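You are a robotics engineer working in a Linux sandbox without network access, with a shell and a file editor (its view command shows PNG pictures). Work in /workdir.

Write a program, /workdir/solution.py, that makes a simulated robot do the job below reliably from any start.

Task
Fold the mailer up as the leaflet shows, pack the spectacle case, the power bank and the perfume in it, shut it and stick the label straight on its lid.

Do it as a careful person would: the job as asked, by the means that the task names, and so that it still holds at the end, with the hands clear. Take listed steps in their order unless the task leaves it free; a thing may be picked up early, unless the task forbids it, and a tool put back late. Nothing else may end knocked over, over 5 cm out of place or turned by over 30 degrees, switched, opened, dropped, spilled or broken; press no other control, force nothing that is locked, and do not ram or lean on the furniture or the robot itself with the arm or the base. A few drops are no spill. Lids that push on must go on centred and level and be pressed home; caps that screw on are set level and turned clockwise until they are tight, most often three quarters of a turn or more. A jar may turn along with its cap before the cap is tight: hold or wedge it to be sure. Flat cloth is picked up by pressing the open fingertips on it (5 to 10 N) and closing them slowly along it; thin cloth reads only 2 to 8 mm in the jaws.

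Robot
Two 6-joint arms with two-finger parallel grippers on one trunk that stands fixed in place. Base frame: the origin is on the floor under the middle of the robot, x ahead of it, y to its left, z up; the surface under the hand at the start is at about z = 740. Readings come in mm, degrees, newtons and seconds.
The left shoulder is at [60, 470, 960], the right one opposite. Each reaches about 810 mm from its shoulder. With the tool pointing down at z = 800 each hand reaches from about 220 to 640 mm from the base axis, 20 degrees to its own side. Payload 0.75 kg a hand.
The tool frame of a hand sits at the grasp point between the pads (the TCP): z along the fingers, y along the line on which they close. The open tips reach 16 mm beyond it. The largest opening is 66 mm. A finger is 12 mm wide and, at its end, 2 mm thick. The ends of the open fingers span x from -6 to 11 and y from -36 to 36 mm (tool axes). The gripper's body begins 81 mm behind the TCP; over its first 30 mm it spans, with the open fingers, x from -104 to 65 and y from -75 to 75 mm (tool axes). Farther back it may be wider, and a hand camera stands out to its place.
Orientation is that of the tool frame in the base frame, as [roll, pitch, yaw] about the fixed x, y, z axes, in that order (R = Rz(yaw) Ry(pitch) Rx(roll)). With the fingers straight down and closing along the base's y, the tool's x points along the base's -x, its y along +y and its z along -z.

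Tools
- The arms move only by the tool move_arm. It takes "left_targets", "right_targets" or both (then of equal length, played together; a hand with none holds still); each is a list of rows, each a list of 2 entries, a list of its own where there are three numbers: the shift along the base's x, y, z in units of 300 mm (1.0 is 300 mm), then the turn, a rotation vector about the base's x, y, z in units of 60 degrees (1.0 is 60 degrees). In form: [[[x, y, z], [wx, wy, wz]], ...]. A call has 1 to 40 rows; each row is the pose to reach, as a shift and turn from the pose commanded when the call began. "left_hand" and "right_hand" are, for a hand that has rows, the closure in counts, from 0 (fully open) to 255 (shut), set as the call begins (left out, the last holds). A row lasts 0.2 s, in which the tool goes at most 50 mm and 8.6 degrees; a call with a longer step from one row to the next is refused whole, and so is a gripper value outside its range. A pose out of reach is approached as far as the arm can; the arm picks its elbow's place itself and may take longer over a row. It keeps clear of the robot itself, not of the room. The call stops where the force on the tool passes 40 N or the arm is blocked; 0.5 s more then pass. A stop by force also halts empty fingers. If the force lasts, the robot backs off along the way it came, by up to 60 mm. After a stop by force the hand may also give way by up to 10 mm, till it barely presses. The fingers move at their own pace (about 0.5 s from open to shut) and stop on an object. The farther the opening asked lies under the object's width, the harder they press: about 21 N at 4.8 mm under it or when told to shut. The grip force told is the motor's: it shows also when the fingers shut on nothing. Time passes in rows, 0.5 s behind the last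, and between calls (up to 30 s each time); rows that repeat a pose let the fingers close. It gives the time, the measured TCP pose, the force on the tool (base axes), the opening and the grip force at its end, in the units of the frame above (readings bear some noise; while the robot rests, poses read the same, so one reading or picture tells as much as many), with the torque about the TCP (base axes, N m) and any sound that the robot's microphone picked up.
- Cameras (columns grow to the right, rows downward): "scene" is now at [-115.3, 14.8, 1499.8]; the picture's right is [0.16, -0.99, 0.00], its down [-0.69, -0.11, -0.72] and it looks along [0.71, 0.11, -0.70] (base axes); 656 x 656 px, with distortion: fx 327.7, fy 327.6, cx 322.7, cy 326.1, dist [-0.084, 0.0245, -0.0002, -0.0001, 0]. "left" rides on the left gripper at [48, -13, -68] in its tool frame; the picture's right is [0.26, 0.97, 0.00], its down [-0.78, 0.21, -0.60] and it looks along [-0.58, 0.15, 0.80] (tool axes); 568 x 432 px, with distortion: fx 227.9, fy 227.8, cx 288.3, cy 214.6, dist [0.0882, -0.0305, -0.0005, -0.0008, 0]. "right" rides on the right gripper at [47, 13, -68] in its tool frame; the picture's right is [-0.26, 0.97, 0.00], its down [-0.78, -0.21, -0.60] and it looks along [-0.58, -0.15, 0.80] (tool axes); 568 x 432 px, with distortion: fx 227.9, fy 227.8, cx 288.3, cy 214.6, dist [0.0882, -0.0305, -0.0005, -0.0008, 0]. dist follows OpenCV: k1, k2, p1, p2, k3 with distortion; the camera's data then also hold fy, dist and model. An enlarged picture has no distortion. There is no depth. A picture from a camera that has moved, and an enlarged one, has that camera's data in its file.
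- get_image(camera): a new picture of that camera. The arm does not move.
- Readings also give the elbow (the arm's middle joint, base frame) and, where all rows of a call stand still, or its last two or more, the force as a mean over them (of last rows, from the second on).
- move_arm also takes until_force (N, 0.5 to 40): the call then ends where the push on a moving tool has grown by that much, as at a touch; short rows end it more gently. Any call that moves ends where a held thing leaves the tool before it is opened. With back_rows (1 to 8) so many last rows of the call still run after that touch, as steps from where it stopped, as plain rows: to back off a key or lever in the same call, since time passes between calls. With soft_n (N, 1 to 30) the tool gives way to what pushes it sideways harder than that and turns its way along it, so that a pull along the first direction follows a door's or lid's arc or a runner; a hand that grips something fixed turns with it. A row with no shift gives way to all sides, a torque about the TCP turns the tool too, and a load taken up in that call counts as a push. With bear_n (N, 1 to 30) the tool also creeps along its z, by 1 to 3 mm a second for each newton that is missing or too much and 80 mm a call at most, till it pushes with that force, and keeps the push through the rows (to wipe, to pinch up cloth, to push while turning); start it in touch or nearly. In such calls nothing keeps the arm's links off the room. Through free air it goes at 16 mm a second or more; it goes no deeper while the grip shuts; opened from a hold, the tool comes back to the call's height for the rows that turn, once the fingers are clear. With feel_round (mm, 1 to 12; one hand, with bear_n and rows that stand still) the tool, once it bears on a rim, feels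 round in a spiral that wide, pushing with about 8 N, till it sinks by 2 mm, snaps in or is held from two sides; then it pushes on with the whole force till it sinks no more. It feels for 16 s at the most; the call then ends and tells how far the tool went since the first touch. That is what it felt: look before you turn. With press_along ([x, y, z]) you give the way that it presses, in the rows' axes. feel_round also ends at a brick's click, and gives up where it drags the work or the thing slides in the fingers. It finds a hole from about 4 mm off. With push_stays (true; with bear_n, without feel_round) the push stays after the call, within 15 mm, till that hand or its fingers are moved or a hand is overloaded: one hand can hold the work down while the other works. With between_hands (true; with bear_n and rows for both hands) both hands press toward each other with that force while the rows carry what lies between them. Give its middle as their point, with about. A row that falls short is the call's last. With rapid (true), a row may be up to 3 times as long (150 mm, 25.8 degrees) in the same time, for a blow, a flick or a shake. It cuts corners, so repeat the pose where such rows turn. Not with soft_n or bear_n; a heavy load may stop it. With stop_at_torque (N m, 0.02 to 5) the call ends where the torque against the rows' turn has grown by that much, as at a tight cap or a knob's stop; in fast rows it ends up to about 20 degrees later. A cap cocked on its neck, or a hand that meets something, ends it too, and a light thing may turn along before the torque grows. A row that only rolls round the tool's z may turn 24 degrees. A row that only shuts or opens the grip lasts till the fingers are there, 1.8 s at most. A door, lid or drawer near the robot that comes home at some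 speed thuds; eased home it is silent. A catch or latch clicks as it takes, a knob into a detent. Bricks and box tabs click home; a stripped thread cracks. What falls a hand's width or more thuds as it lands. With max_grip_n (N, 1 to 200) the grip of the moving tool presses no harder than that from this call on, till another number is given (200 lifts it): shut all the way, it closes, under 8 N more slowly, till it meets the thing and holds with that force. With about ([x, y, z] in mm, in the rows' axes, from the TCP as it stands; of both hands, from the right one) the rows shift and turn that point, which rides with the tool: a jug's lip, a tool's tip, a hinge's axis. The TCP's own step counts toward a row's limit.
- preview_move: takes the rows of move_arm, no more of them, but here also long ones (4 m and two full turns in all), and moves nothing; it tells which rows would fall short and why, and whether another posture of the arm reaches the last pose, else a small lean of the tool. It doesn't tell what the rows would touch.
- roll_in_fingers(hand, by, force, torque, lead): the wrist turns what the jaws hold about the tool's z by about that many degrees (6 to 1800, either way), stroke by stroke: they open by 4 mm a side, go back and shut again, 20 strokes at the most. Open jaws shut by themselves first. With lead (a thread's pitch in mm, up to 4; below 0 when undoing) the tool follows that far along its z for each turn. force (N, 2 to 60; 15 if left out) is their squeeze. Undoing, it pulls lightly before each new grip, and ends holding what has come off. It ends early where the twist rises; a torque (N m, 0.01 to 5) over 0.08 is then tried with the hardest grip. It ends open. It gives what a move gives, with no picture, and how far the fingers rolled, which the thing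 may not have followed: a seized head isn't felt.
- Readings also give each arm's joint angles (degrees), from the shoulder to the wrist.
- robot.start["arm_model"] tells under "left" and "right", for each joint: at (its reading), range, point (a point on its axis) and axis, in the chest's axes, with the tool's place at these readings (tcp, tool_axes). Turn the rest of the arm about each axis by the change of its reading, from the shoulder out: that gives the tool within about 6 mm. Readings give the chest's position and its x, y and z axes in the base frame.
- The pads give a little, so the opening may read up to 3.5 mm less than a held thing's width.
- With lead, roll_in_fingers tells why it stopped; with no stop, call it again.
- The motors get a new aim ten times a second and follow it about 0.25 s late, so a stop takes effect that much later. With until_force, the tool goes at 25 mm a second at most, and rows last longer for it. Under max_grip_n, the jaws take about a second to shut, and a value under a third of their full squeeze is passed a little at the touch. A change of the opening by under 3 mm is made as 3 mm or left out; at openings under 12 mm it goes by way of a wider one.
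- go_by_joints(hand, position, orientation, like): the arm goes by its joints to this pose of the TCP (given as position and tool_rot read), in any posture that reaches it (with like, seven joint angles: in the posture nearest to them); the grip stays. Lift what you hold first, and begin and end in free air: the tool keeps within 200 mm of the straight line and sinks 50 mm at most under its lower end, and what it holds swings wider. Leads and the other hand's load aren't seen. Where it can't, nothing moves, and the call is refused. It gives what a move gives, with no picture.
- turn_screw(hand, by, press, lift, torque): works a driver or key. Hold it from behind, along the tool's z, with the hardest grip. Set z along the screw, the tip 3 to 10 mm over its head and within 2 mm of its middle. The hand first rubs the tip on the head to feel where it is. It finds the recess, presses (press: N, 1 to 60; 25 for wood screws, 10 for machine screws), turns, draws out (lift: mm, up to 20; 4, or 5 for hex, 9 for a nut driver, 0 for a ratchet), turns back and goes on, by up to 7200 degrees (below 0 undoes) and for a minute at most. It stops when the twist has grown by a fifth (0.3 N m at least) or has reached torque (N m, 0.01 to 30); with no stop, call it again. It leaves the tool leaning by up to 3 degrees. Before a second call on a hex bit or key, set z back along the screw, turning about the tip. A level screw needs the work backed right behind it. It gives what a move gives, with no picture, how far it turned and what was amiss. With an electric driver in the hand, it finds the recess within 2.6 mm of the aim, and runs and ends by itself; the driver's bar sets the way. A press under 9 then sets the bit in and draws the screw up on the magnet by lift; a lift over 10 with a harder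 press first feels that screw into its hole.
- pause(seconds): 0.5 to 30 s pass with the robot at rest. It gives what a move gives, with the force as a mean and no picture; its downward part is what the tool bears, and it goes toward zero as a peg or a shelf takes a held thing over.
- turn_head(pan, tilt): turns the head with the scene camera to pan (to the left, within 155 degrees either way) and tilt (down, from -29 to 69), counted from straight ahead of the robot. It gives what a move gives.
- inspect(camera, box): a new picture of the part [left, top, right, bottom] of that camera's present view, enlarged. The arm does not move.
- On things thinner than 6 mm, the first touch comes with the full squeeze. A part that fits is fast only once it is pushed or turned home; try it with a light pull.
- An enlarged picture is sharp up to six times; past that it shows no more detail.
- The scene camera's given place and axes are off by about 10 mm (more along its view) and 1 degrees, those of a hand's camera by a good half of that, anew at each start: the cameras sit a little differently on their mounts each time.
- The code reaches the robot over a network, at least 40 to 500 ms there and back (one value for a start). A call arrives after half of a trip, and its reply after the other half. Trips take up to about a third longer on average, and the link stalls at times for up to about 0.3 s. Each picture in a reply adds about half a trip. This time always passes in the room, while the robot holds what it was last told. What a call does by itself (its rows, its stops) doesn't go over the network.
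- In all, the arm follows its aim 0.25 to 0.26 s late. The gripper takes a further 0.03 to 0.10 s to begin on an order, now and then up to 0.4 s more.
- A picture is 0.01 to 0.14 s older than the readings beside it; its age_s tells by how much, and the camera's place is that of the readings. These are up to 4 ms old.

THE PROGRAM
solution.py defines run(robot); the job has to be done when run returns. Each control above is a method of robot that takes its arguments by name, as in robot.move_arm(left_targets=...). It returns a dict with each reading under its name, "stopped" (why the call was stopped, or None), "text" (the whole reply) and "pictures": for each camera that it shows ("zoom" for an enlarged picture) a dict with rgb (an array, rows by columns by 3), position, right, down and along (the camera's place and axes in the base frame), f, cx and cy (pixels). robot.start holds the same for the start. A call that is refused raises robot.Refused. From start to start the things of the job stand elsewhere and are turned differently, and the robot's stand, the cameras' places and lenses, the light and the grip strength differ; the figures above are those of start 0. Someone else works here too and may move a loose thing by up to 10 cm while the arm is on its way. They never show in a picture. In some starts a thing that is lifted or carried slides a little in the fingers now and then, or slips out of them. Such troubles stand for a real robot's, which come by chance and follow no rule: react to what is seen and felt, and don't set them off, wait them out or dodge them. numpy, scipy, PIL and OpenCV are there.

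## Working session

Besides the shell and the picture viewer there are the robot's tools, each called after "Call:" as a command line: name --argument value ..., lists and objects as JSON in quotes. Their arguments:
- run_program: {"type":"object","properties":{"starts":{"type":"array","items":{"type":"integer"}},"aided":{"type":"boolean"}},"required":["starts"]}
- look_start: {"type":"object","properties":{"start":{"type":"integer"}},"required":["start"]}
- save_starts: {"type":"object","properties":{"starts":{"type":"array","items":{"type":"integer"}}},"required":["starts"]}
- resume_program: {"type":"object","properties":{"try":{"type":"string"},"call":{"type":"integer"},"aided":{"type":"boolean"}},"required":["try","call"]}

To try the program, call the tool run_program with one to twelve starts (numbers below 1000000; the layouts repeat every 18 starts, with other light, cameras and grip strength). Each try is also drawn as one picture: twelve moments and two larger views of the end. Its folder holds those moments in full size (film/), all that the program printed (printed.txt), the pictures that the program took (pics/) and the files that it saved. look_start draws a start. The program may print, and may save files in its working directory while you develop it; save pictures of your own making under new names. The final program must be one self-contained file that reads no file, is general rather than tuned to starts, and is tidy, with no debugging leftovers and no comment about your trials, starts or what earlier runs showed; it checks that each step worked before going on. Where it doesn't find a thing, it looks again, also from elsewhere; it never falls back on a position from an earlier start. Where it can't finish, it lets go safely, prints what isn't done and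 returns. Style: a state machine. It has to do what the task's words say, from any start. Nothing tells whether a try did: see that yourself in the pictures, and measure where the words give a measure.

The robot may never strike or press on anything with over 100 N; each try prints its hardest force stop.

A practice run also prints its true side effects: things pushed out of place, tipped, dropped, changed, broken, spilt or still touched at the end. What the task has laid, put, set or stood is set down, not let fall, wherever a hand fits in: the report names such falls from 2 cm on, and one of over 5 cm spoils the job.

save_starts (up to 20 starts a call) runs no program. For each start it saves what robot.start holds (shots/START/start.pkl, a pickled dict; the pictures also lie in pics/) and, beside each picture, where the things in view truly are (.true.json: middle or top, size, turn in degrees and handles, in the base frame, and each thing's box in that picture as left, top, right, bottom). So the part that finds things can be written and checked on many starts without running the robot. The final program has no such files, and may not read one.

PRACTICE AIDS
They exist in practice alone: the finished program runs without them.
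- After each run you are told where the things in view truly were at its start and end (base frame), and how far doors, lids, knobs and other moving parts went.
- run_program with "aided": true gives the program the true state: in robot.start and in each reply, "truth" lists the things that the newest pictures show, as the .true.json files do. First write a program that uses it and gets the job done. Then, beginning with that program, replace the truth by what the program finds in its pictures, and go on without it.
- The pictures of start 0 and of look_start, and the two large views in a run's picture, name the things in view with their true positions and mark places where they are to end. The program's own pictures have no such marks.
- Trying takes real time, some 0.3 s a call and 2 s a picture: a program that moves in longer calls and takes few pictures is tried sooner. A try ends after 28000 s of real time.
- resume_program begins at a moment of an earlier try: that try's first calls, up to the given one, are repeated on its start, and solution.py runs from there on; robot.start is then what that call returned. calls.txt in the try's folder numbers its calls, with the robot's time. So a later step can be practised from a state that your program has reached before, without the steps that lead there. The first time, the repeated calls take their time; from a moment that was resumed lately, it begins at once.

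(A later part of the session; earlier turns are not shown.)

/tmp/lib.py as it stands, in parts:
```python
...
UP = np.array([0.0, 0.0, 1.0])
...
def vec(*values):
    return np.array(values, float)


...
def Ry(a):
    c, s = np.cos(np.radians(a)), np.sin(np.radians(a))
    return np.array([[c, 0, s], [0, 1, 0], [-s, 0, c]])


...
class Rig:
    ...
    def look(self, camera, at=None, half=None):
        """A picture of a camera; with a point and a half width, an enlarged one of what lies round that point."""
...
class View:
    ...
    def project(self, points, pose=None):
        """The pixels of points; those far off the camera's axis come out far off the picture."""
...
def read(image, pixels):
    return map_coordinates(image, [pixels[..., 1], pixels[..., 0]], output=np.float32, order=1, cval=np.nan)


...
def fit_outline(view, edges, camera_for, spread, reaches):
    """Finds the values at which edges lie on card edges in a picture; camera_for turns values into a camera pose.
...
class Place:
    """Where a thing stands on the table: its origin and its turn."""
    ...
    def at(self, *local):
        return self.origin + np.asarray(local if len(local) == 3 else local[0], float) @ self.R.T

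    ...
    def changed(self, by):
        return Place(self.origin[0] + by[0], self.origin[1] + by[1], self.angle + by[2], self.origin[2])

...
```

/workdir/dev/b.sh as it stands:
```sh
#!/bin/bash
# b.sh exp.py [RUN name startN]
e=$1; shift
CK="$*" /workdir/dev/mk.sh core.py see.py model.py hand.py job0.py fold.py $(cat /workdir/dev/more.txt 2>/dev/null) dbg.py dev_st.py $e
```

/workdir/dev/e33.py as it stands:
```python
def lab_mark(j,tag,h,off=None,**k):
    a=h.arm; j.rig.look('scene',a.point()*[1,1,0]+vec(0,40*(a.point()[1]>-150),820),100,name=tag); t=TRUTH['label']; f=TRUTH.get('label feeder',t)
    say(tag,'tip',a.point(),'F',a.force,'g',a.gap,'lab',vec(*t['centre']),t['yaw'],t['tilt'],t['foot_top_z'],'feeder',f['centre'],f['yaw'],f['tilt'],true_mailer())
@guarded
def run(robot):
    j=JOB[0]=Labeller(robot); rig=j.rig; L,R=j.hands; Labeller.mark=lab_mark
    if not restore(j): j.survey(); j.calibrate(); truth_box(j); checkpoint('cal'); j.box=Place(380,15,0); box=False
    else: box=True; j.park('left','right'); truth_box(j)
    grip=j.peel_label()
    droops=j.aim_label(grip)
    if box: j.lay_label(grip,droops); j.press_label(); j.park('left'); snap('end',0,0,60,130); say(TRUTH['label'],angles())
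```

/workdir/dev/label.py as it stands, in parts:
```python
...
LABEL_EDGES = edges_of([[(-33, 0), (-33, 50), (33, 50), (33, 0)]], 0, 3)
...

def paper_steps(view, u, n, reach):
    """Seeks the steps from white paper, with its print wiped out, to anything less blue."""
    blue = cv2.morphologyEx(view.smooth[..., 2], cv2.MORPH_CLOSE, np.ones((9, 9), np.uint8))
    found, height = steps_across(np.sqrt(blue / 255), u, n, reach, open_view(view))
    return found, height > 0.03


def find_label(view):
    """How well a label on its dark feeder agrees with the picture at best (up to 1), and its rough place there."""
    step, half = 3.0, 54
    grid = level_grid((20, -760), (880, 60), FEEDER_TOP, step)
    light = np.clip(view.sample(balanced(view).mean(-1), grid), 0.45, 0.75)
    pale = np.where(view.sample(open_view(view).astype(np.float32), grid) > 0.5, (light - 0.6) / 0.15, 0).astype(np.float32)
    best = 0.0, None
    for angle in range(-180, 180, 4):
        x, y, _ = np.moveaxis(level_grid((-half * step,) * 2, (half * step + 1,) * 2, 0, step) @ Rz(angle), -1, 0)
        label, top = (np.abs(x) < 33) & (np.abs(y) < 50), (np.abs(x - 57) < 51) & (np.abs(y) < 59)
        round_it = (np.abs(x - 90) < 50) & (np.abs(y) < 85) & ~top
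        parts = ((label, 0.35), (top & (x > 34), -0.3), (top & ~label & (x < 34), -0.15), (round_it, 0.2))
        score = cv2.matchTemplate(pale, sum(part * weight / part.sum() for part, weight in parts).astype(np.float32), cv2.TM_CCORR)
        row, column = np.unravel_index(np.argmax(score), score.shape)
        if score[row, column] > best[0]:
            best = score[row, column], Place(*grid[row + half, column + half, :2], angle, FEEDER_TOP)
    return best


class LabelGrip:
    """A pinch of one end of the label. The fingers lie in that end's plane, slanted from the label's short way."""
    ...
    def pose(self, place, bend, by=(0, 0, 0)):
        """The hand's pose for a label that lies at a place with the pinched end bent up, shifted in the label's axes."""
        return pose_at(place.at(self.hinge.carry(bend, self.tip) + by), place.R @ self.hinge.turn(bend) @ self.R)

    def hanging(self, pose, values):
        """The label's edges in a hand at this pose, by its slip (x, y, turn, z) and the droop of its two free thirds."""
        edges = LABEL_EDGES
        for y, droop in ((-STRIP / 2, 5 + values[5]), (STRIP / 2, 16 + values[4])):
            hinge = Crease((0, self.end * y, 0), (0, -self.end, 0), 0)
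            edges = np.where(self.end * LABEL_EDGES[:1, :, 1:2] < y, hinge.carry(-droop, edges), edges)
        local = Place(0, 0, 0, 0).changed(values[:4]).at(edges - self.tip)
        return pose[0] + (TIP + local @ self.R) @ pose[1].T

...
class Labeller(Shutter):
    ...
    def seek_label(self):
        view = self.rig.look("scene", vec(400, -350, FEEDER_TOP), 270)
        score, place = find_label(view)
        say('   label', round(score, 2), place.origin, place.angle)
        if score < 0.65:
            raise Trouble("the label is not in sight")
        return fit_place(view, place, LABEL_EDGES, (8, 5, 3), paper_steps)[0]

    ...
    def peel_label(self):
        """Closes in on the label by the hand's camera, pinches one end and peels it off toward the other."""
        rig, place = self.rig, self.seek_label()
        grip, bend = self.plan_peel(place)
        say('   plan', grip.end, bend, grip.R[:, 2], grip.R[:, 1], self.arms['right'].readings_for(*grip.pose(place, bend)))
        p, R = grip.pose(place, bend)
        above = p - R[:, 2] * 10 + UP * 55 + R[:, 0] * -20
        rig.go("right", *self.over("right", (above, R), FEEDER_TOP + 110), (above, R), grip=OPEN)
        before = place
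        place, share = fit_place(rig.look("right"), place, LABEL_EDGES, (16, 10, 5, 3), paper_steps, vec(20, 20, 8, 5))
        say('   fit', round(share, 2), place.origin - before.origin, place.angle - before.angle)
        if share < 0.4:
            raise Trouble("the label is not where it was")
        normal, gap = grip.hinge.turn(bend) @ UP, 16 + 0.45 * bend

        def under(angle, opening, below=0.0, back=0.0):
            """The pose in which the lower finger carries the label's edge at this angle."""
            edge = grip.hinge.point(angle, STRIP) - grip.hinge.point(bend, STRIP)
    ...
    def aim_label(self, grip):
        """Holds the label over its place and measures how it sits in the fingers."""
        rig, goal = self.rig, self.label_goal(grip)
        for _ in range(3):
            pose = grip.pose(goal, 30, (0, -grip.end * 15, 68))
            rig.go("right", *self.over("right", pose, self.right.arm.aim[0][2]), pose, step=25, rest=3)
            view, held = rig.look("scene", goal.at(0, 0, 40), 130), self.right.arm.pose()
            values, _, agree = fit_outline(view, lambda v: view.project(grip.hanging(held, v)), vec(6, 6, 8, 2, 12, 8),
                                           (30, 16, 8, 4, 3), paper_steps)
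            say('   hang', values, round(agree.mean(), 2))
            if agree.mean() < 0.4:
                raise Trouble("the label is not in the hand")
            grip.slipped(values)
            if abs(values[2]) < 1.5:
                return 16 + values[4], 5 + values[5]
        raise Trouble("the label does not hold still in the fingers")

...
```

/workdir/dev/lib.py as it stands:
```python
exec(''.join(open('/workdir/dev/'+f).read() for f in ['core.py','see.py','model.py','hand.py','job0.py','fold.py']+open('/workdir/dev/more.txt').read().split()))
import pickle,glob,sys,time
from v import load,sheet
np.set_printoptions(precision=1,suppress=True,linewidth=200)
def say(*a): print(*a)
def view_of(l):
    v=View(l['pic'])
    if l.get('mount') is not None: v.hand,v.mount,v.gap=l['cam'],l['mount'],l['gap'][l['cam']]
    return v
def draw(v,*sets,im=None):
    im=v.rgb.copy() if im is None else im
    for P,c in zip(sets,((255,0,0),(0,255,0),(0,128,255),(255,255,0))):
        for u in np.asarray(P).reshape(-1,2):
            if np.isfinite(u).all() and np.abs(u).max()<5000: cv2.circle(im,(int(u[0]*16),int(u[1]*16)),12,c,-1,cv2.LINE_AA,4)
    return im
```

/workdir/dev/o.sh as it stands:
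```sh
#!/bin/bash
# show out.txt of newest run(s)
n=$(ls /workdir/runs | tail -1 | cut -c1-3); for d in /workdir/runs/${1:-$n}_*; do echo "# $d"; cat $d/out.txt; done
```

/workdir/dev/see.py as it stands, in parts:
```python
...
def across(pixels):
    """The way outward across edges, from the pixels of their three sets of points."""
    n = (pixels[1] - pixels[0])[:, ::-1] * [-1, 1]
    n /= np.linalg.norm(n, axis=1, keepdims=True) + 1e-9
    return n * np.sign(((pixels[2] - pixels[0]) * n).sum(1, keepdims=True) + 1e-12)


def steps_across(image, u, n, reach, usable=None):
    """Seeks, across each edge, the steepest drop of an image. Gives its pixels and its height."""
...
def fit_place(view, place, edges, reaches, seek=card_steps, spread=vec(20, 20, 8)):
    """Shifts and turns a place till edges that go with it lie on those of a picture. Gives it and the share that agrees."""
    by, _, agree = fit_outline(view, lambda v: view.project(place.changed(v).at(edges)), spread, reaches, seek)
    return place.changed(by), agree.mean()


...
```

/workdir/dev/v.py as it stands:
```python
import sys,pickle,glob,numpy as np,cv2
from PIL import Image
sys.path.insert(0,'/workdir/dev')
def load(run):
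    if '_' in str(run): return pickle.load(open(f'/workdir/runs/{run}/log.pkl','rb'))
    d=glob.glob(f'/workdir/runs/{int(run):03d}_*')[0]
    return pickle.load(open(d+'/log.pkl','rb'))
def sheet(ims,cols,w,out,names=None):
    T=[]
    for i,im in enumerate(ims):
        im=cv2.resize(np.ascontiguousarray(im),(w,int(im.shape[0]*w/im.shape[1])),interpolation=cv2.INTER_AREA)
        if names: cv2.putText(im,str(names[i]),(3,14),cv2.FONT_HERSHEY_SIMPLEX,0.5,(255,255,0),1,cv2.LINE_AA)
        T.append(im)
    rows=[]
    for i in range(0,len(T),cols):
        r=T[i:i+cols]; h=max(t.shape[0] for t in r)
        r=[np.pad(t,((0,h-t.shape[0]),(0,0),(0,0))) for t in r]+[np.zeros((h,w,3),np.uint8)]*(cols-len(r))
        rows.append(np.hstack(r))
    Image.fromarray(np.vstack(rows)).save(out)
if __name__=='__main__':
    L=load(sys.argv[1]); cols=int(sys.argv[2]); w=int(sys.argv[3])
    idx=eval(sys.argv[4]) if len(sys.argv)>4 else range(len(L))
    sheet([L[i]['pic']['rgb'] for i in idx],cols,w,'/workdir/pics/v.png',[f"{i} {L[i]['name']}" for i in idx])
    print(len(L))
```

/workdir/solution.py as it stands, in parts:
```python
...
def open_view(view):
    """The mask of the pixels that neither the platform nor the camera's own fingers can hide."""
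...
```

View /workdir/pics/v.png

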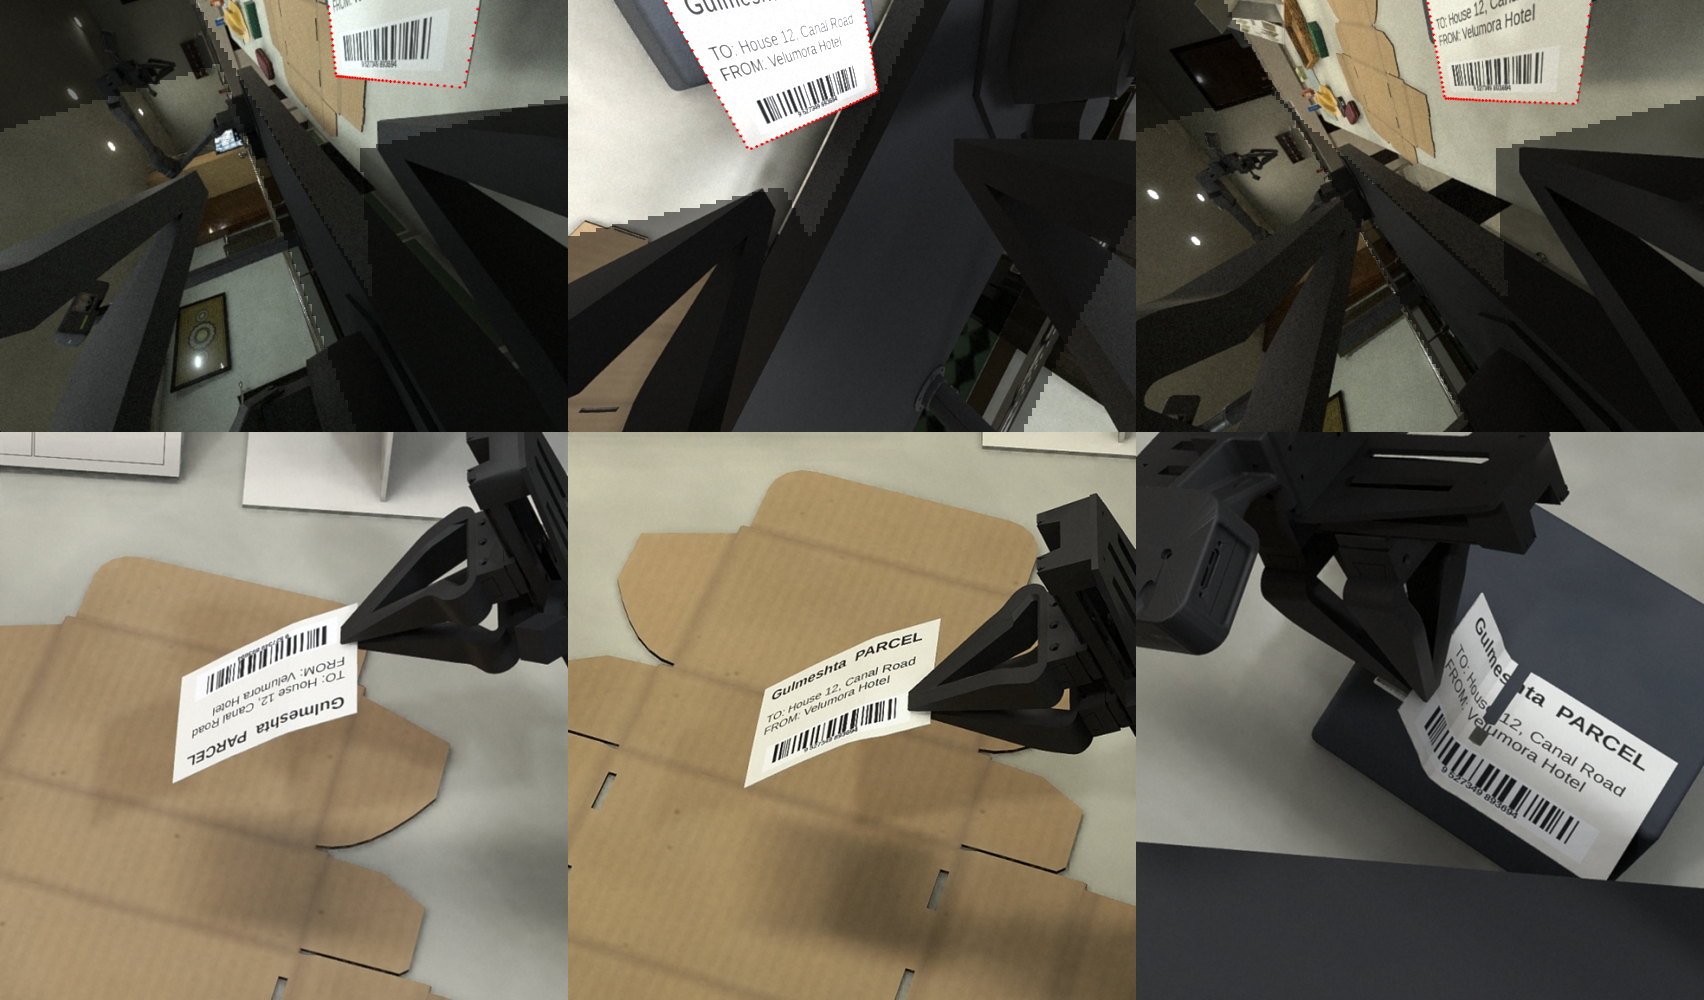

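```bash
cd /workdir/dev; python3 - <<'E'
s=open('label.py').read()
a=s.index('def paper_steps'); b=s.index('def find_label')
s=s[:a]+'''def paper_steps(view, point):
    """A search for the steps from white paper near a point, with its print wiped out, to anything less blue."""
    size = int(3 * view.focal[0] / np.linalg.norm(point - view.pose[0])) * 2 + 1
    blue, free = np.sqrt(cv2.morphologyEx(view.smooth[..., 2], cv2.MORPH_CLOSE, np.ones((size, size), np.uint8)) / 255), open_view(view)

    def seek(_, u, n, reach):
        found, height = steps_across(blue, u, n, reach, free)
        return found, height > 0.025

    return seek


'''+s[b:]
s=s.replace("(8, 5, 3), paper_steps)[0]","(8, 5, 3), paper_steps(view, place.origin))[0]")
s=s.replace("above = p - R[:, 2] * 10 + UP * 55 + R[:, 0] * -20","above = p - R[:, 2] * 25 + UP * 55 + R[:, 0] * (20 if R[:, 0] @ place.R[:, 0] > 0 else -25)")
s=s.replace("""        place, share = fit_place(rig.look("right"), place, LABEL_EDGES, (16, 10, 5, 3), paper_steps, vec(20, 20, 8, 5))""","""        view = rig.look("right")
        place, share = fit_place(view, place, LABEL_EDGES, (16, 10, 5, 3), paper_steps(view, place.origin), vec(20, 20, 8, 5))""")
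s=s.replace("""vec(6, 6, 8, 2, 12, 8),
                                           (30, 16, 8, 4, 3), paper_steps)""","""vec(1, 1, 1.5, 0.1, 2, 1),
                                           (24, 14, 8, 4, 3), paper_steps(view, held[0]))""")
s=s.replace("5 + values[5]","3 + values[5]").replace("16 + values[4]","10 + values[4]")
open('label.py','w').write(s)
exec(open('lib.py').read())
for r,i,g in (('069_start7',-1,LabelGrip(1,90,1)),('069_start11',-2,LabelGrip(-1,90,-1))):
    l=load(r)[i]; v=view_of(l); held=l['pose']['right']
    for off in ((0,0,0),(5,0,0),(-5,5,0),(0,-6,3)):
        h=held[0]+off,held[1]
        values,_,agree=fit_outline(v,lambda x:v.project(g.hanging(h,x)),vec(1,1,1.5,0.1,2,1),(24,14,8,4,3),paper_steps(v,held[0])); print(r,off,values,agree.mean())
E
./b.sh e33.py 063 n start5
```

```text
069_start7 (0, 0, 0) [-1.1 -2.2  0.1  0.  -0.4 -0.4] 0.9444444444444444
069_start7 (5, 0, 0) [ 3.9 -2.2  0.1 -0.  -0.4 -0.4] 0.9537037037037037
069_start7 (-5, 5, 0) [-3.7  3.4 -0.2 -0.   0.  -0.7] 0.9166666666666666
069_start7 (0, -6, 3) [-1.6 -9.1  0.1  0.  -0.5 -0.3] 0.9444444444444444
069_start11 (0, 0, 0) [ 49.6  27.8  -2.5 -57.5   2.2 -26.8] 0.5
069_start11 (5, 0, 0) [ -0.1   9.3  -5.6 -13.9   5.8 -14.6] 0.4444444444444444
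069_start11 (-5, 5, 0) [ 55.8  24.2  -3.  -61.3   2.5 -29.9] 0.5555555555555556
069_start11 (0, -6, 3) [-0.4 13.1 -5.5 -7.6 -5.4  9.6] 0.42592592592592593
resume 063_start5 call 540
```

```bash
cd /workdir/dev; python3 - <<'E'
exec(open('lib.py').read())
l=load('069_start11')[-2]; g=LabelGrip(-1,90,-1); v=view_of(l); held=l['pose']['right']; print(held, l['truth']['label'])
P=v.project(g.hanging(held,np.zeros(6))); f,ok=paper_steps(v,held[0])(v,P[0],across(P),24)
im=draw(v,P[0],f[ok]); im[~open_view(v)]//=2
sheet([im],1,656,'/workdir/pics/v.png')
E
```

```text
(array([359.8, -35.8, 893.1]), array([[ 1. , -0. , -0. ],
       [-0. , -0.5,  0.9],
       [-0. , -0.9, -0.5]])) {'name': 'label', 'centre': [379.0, 4.0, 858.0], 'size': [100.0, 66.0, 0.0], 'yaw': -89.0, 'tilt': 40, 'foot_top_z': [826.0, 891.0], 't': 106.9}
```

View /workdir/pics/v.png

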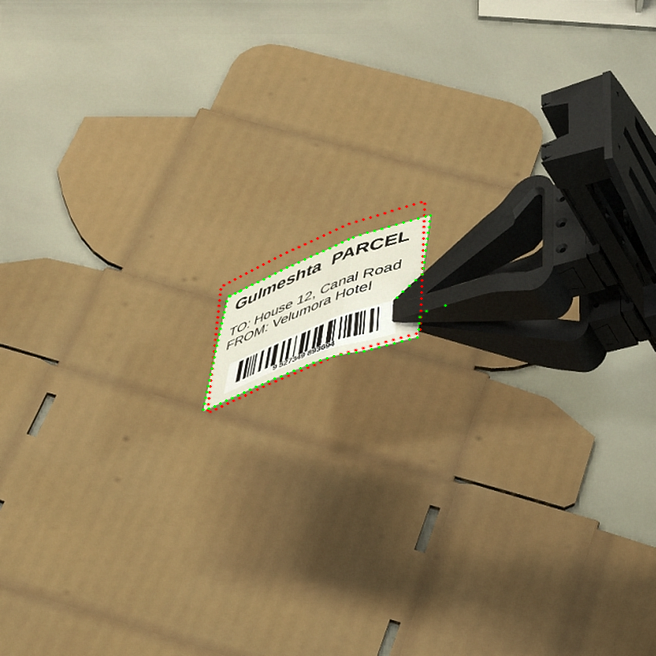

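```bash
cd /workdir/dev; python3 - <<'E'
s=open('label.py').read()
s=s.replace("by its slip (x, y, turn, z) and the droop of its two free thirds","by its slip (x, y, turn), its twist and the droop of its free thirds")
s=s.replace("local = Place(0, 0, 0, 0).changed(values[:4]).at(edges - self.tip)","local = Place(*values[:3], 0).at((edges - self.tip) @ Ry(values[3]).T)")
s=s.replace("vec(1, 1, 1.5, 0.1, 2, 1)","vec(1, 1, 1.5, 2, 2, 1)")
open('label.py','w').write(s)
exec(open('lib.py').read())
for r,i,g in (('069_start7',-1,LabelGrip(1,90,1)),('069_start11',-2,LabelGrip(-1,90,-1))):
    l=load(r)[i]; v=view_of(l); held=l['pose']['right']
    for off in ((0,0,0),(5,0,0),(-5,5,0),(0,-6,3)):
        h=held[0]+off,held[1]
        values,_,agree=fit_outline(v,lambda x:v.project(g.hanging(h,x)),vec(1,1,1.5,2,2,1),(24,14,8,4,3),paper_steps(v,held[0])); print(r,off,values,agree.mean())
E
./b.sh e33.py 063 n start5
```

```text
069_start7 (0, 0, 0) [-1.3 -2.3  0.   0.2 -0.2 -0.7] 0.9444444444444444
069_start7 (5, 0, 0) [ 3.8 -2.3  0.   0.2 -0.2 -0.7] 0.9444444444444444
069_start7 (-5, 5, 0) [-3.7  3.4 -0.2 -0.   0.  -0.7] 0.9166666666666666
069_start7 (0, -6, 3) [-1.7 -9.2  0.1  0.2 -0.3 -0.7] 0.9444444444444444
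069_start11 (0, 0, 0) [-1.1  1.7 -1.5  7.   0.1 -0.2] 0.7777777777777778
069_start11 (5, 0, 0) [-6.1  1.7 -1.5  7.   0.1 -0.2] 0.7777777777777778
069_start11 (-5, 5, 0) [ 1.4 -3.6 -1.9  7.   0.4 -0.1] 0.7314814814814815
069_start11 (0, -6, 3) [-0.7  8.5 -1.4  7.  -0.  -0.2] 0.7962962962962963
resume 063_start5 call 540
```

Call:
resume_program --try "063_start5" --call 540 --aided true

```text
start 5: the program ran to its end; ended at 900 s after 88 calls; force stops 0; side effects: none; picture: runs/070_start5/film.png
truly, at the start (base frame, mm): mailer middle [298.0, 5.0, 741.0], turned -68.0 degrees; spectacle case middle [339.0, 521.0, 753.0], turned 92.0 degrees; mailer inside top [302.0, 6.0, 743.0], turned -68.0 degrees; power bank middle [429.0, 335.0, 750.0], turned 102.0 degrees; perfume middle [271.0, 335.0, 753.0], turned -89.0 degrees; label middle [349.0, -355.0, 815.0], turned -51.0 degrees; mailer right outer wall middle [346.0, -116.0, 741.0], turned to -0.0 degrees (shut 90.0, open 0.0); mailer back wall middle [383.0, 38.0, 741.0], turned to -0.0 degrees (shut 90.0, open 0.0); mailer right back ear middle [426.0, -75.0, 741.0], turned to 0.0 degrees (shut 90.0, open 0.0); mailer right wall top middle [359.0, -148.0, 741.0], turned to 0.0 degrees (shut 90.0, open 0.0); mailer front wall middle [214.0, -28.0, 741.0], turned to 0.0 degrees (shut 90.0, open 0.0); mailer right front ear middle [260.0, -141.0, 741.0], turned to -0.0 degrees (shut 90.0, open 0.0); mailer right inner wall middle [372.0, -180.0, 741.0], turned to 0.0 degrees (shut 90.0, open 0.0); mailer right lid wing middle [506.0, -31.0, 741.0], turned to 0.0 degrees (shut 90.0, open 0.0); mailer lid middle [465.0, 71.0, 741.0], turned to -0.0 degrees (shut 90.0, open 0.0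); mailer left back ear middle [336.0, 151.0, 741.0], turned to 0.0 degrees (shut 90.0, open 0.0)
truly, at the end (base frame, mm): mailer middle [377.0, 8.0, 741.0], turned -92.0 degrees; label middle [379.0, -9.0, 804.0], turned -90.0 degrees; label feeder middle [387.0, -324.0, 777.0], turned -51.0 degrees; facecloth middle [303.0, 734.0, 761.0], its own corners [[317.0, 730.0, 742.0], [295.0, 637.0, 743.0], [257.0, 608.0, 744.0], [269.0, 866.0, 743.0]], 29% lying open; mailer left wall top middle [380.0, 104.0, 805.0], turned to 81.6 degrees (shut 90.0, open 0.0); mailer left front ear middle [347.0, 104.0, 772.0], turned to 89.5 degrees (shut 90.0, open 0.0); mailer left outer wall middle [380.0, 107.0, 773.0], turned to 89.6 degrees (shut 90.0, open 0.0); mailer left inner wall middle [380.0, 100.0, 774.0], turned to 97.7 degrees (shut 90.0, open 0.0); mailer left lid wing middle [381.0, 94.0, 779.0], turned to 93.2 degrees (shut 90.0, open 0.0); basket middle [505.0, 685.0, 756.0], turned -90.0 degrees; mailer right wall top middle [375.0, -87.0, 805.0], turned to 80.3 degrees (shut 90.0, open 0.0)
truly, parts that move: mailer right outer wall turns from 90 (shut) to 0 (open) degrees: -0 at the start, -0 to 89.6 on the way, 89.6 at the end; mailer back wall turns from 90 (shut) to 0 (open) degrees: -0 at the start, -0 to 91.1 on the way, 90.8 at the end; mailer right back ear turns from 90 (shut) to 0 (open) degrees: 0 at the start, 0 to 0 on the way, 0 at the end; mailer right wall top turns from 90 (shut) to 0 (open) degrees: 0 at the start, 0 to 80.3 on the way, 80.3 at the end; mailer front wall turns from 90 (shut) to 0 (open) degrees: 0 at the start, 0 to 89.4 on the way, 89.4 at the end; mailer right front ear turns from 90 (shut) to 0 (open) degrees: -0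 at the start, -0 to 89.5 on the way, 89.5 at the end; mailer right inner wall turns from 90 (shut) to 0 (open) degrees: 0 at the start, 0 to 98.9 on the way, 98.9 at the end; mailer right lid wing turns from 90 (shut) to 0 (open) degrees: 0 at the start, 0 to 91.8 on the way, 91.8 at the end
```

```bash
cd /workdir/dev; ./o.sh | cut -c1-220 | sed 's/feeder .* \[/[/'; python3 v.py 070 5 384 "range(len(L)-15,len(L))"
```

```text
# /workdir/runs/070_start5
box [381.2  16.   -0.6] bw=91? fw=89? lbe=89? lfe=90? liw=98 llw=93 low=90 lwt=82 lid=91? rbe=90? rfe=90? riw=99? rlw=92? row=90? rwt=80 tf=88?
   label 0.8 [ 356.  -343.   815.3] 40
   plan -1 15 [0.3 0.9 0. ] [-0. -0. -1.] [-17.   43.1 109.3  49.1  94.7 107.6]
   fit 0.7 [-1.3 -2.1 -0.3] -0.4
round tip [ 361.1 -387.1  817.7] F [ 3.  -1.9 -2.7] g 22.3 lab [ 349. -355.  815.] -51.0 0 [815.0, 816.0] [378.  10.  -2.]
bent tip [ 360.9 -385.6  830.6] F [ 2.8 -0.5 -3.8] g 22.4 lab [ 349. -354.  822.] -51.0 0 [815.0, 830.0] [378.  10.  -2.]
pinched tip [ 364.1 -387.8  820.5] F [-3.6 -0.7  7.8] g 0.3 lab [ 348. -355.  819.] -51.0 0 [815.0, 823.0] [378.  10.  -2.]
peel tip [ 363.2 -387.4  825.8] F [ 3.6 -1.7 -3. ] g 0.3 lab [ 347. -354.  822.] -51.0 8 [815.0, 829.0] [378.  10.  -2.]
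peel tip [ 359.5 -385.2  834.6] F [ 3.1 -1.3 -3.5] g 0.3 lab [ 345. -353.  826.] -51.0 14 [815.0, 837.0] [378.  10.  -2.]
peel tip [ 356.8 -383.3  843. ] F [ 1.5 -0.9 -2.7] g 0.3 lab [ 343. -352.  830.] -51.0 20 [815.0, 846.0] [378.  10.  -2.]
peel tip [ 354.5 -380.3  852.5] F [ 2.4 -0.5 -3.6] g 0.3 lab [ 342. -350.  837.] -51.0 25 [817.0, 856.0] [378.  10.  -2.]
peeled tip [ 352.9 -379.8  932.1] F [-0.9  0.7 -2. ] g 0.3 lab [ 341. -349.  917.] -51.0 24 [898.0, 936.0] [378.  10.  -2.]
   hang [-3.7 -1.2 -0.3  0.  -0.7 -0.4] 0.9
hover tip [361.9 -17.6 869.1] F [ 2.8  3.2 -2.7] g 0.3 lab [381.   5. 845.] -91.0 39 [815.0, 876.0] [378.  10.  -2.]
lay1 tip [361.7 -18.6 859.3] F [0.6 0.1 2.4] g 0.3 lab [381.   3. 835.] -91.0 39 [805.0, 866.0] [378.  10.  -2.]
lay0.7 tip [361.3 -26.9 848.3] F [0.5 1.3 1.4] g 0.3 lab [380.  -1. 829.] -91.0 31 [804.0, 855.0] [378.  10.  -2.]
lay0.4 tip [362.3 -32.9 835.6] F [-0.3  0.4  1.8] g 0.3 lab [381.  -4. 823.] -91.0 21 [804.0, 842.0] [378.  10.  -2.]
lay0.2 tip [361.6 -34.  826. ] F [0.2 1.2 2.2] g 0.3 lab [380.  -5. 818.] -91.0 15 [804.0, 832.0] [378.  10.  -2.]
lay0.04 tip [361.2 -35.4 818.7] F [0.7 0.5 1.4] g 0.3 lab [380.  -5. 815.] -91.0 5 [804.0, 825.0] [378.  10.  -2.]
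held tip [381.2  35.2 804.8] F [ 2.4 -1.  11.3] g 0.0 lab [380.  -6. 813.] -91.0 3 [804.0, 823.0] [378.   9.  -1.]
held tip [381.8   6.5 804.5] F [ 4.1 -4.2 12.5] g 0.0 lab [379.  -6. 814.] -90.0 6 [802.0, 825.0] [378.   9.  -1.]
open tip [361.6 -34.4 817.2] F [-1.7 -1.7 -0.3] g 14.1 lab [378.  -7. 811.] -90.0 2 [802.0, 819.0] [377.   8.  -1.]
out tip [361.1 -37.8 819.5] F [ 2.1  2.9 -2.8] g 14.1 lab [378.  -7. 811.] -90.0 2 [802.0, 820.0] [377.   8.  -1.]
out tip [361.3 -47.1 820.7] F [ 2.4  3.7 -2.8] g 14.1 lab [378.  -8. 809.] -90.0 2 [802.0, 816.0] [377.   8.  -1.]
out tip [359.4 -70.6 819.6] F [ 2.4  2.5 -3.1] g 14.1 lab [378.  -9. 806.] -90.0 2 [802.0, 809.0] [377.   8.  -1.]
laid tip [381.4   5.4 820.8] F [ 1.9 -0.7 -2. ] g 0.0 lab [378.  -9. 805.] -90.0 2 [802.0, 807.0] [377.   9.  -1.]
pressed tip [404.9 -38.6 876.9] F [ 0.4 -0.9 -2.7] g 0.0 lab [379.  -9. 804.] -90.0 2 [802.0, 806.0] [377.   8.  -2.]
{'name': 'label', 'centre': [379.0, -9.0, 804.0], 'size': [100.0, 66.0, 0.0], 'yaw': -90.0, 'tilt': 2, 'foot_top_z': [802.0, 806.0], 't': 900.3} bw=91? fw=89? lbe=89? lfe=90 liw=98 llw=93 low=90 lwt=82 lid=92? rbe=90? rf
real 240 robot 900.3 calls 628
27
```

View /workdir/pics/v.png

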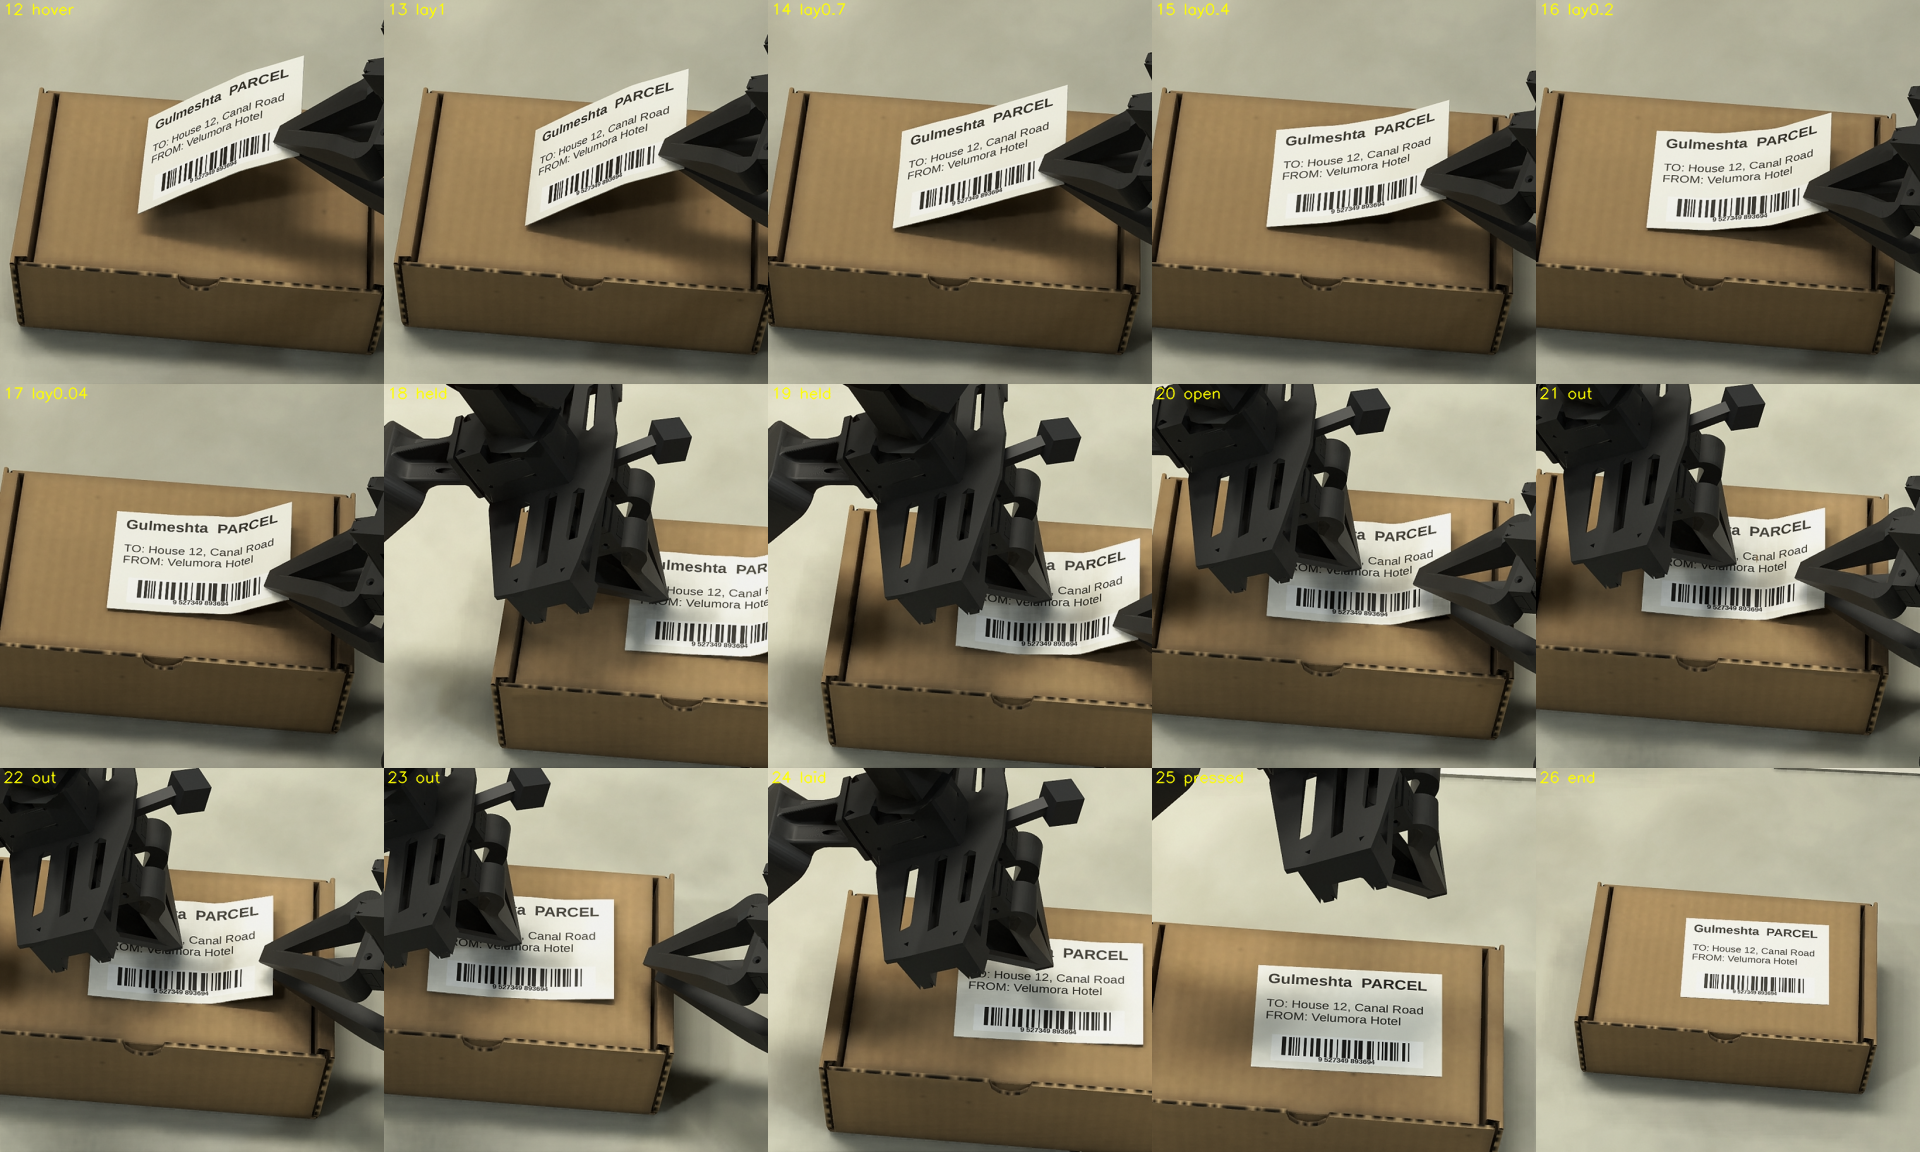

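```bash
cd /workdir/dev
python3 - <<'E'
exec(open('lib.py').read())
for r in (41,47,51,56,57,58):
    try:
        L=load(r); print(r,[f"{i}:{l['name']}" for i,l in enumerate(L) if l['name']])
    except Exception as e: print(r,e)
E
```

```text
41 ['19:truth', '20:truth', '21:pried', '22:lid', '23:under', '24:swept', '25:back', '26:truth', '27:truth', '28:pried', '29:under', '30:swept', '31:released', '32:truth', '33:squeezed', '34:ear', '35:under', '36:over', '37:ear', '38:squeezed', '39:ear', '40:under', '41:over', '42:ear', '43:truth', '44:under', '45:curled', '46:side', '47:truth', '48:pinched', '49:upright']
47 ['0:truth', '1:pried', '2:under', '3:swept', '4:pressed', '5:pressed', '6:pressed', '7:pressed', '8:pressed', '9:released', '10:truth', '11:squeezed', '12:ear', '13:under', '14:ear', '15:squeezed', '16:ear', '17:under', '18:ear', '19:truth', '20:under', '21:side', '22:truth', '23:drawn', '24:r112', '25:drawn', '26:r60', '27:r60', '28:roll', '29:roll', '30:roll', '31:roll', '32:squeezed', '33:opened']
51 ['0:truth', '1:lean8', '2:lean0', '3:lean-9', '4:lean11', '5:lean0', '6:lean-12', '7:left', '8:truth', '9:under', '10:down', '11:curled', '12:side', '13:truth', '14:truth', '15:r112', '16:r60', '17:r60', '18:roll', '19:roll', '20:roll', '21:roll', '22:squeezed', '23:lean8', '24:lean0', '25:lean-9']
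56 ['0:held', '1:behind', '2:led', '3:led', '4:led', '5:led', '6:squeezed', '7:wing', '8:held']
57 ['0:held', '1:behind', '2:led', '3:led', '4:led', '5:led', '6:squeezed', '7:wing', '8:held', '9:behind', '10:led', '11:led', '12:led', '13:led', '14:squeezed', '15:wing', '16:truth', '17:held', '18:pinched', '19:tucking', '20:tucking', '21:tucking', '22:tucking', '23:tucking', '24:tucking', '25:free', '26:left', '27:down', '28:down', '29:down', '30:down', '31:shut', '32:shut']
58 ['0:pinched', '1:rolled', '2:creased', '3:astride', '4:folding', '5:folding', '6:folding', '7:folding', '8:folding', '9:folding', '10:lowering', '11:lowering', '12:lowering', '13:lowering', '14:lowering', '15:down', '16:down', '17:down', '18:down', '19:down', '20:shut', '21:shut']
```

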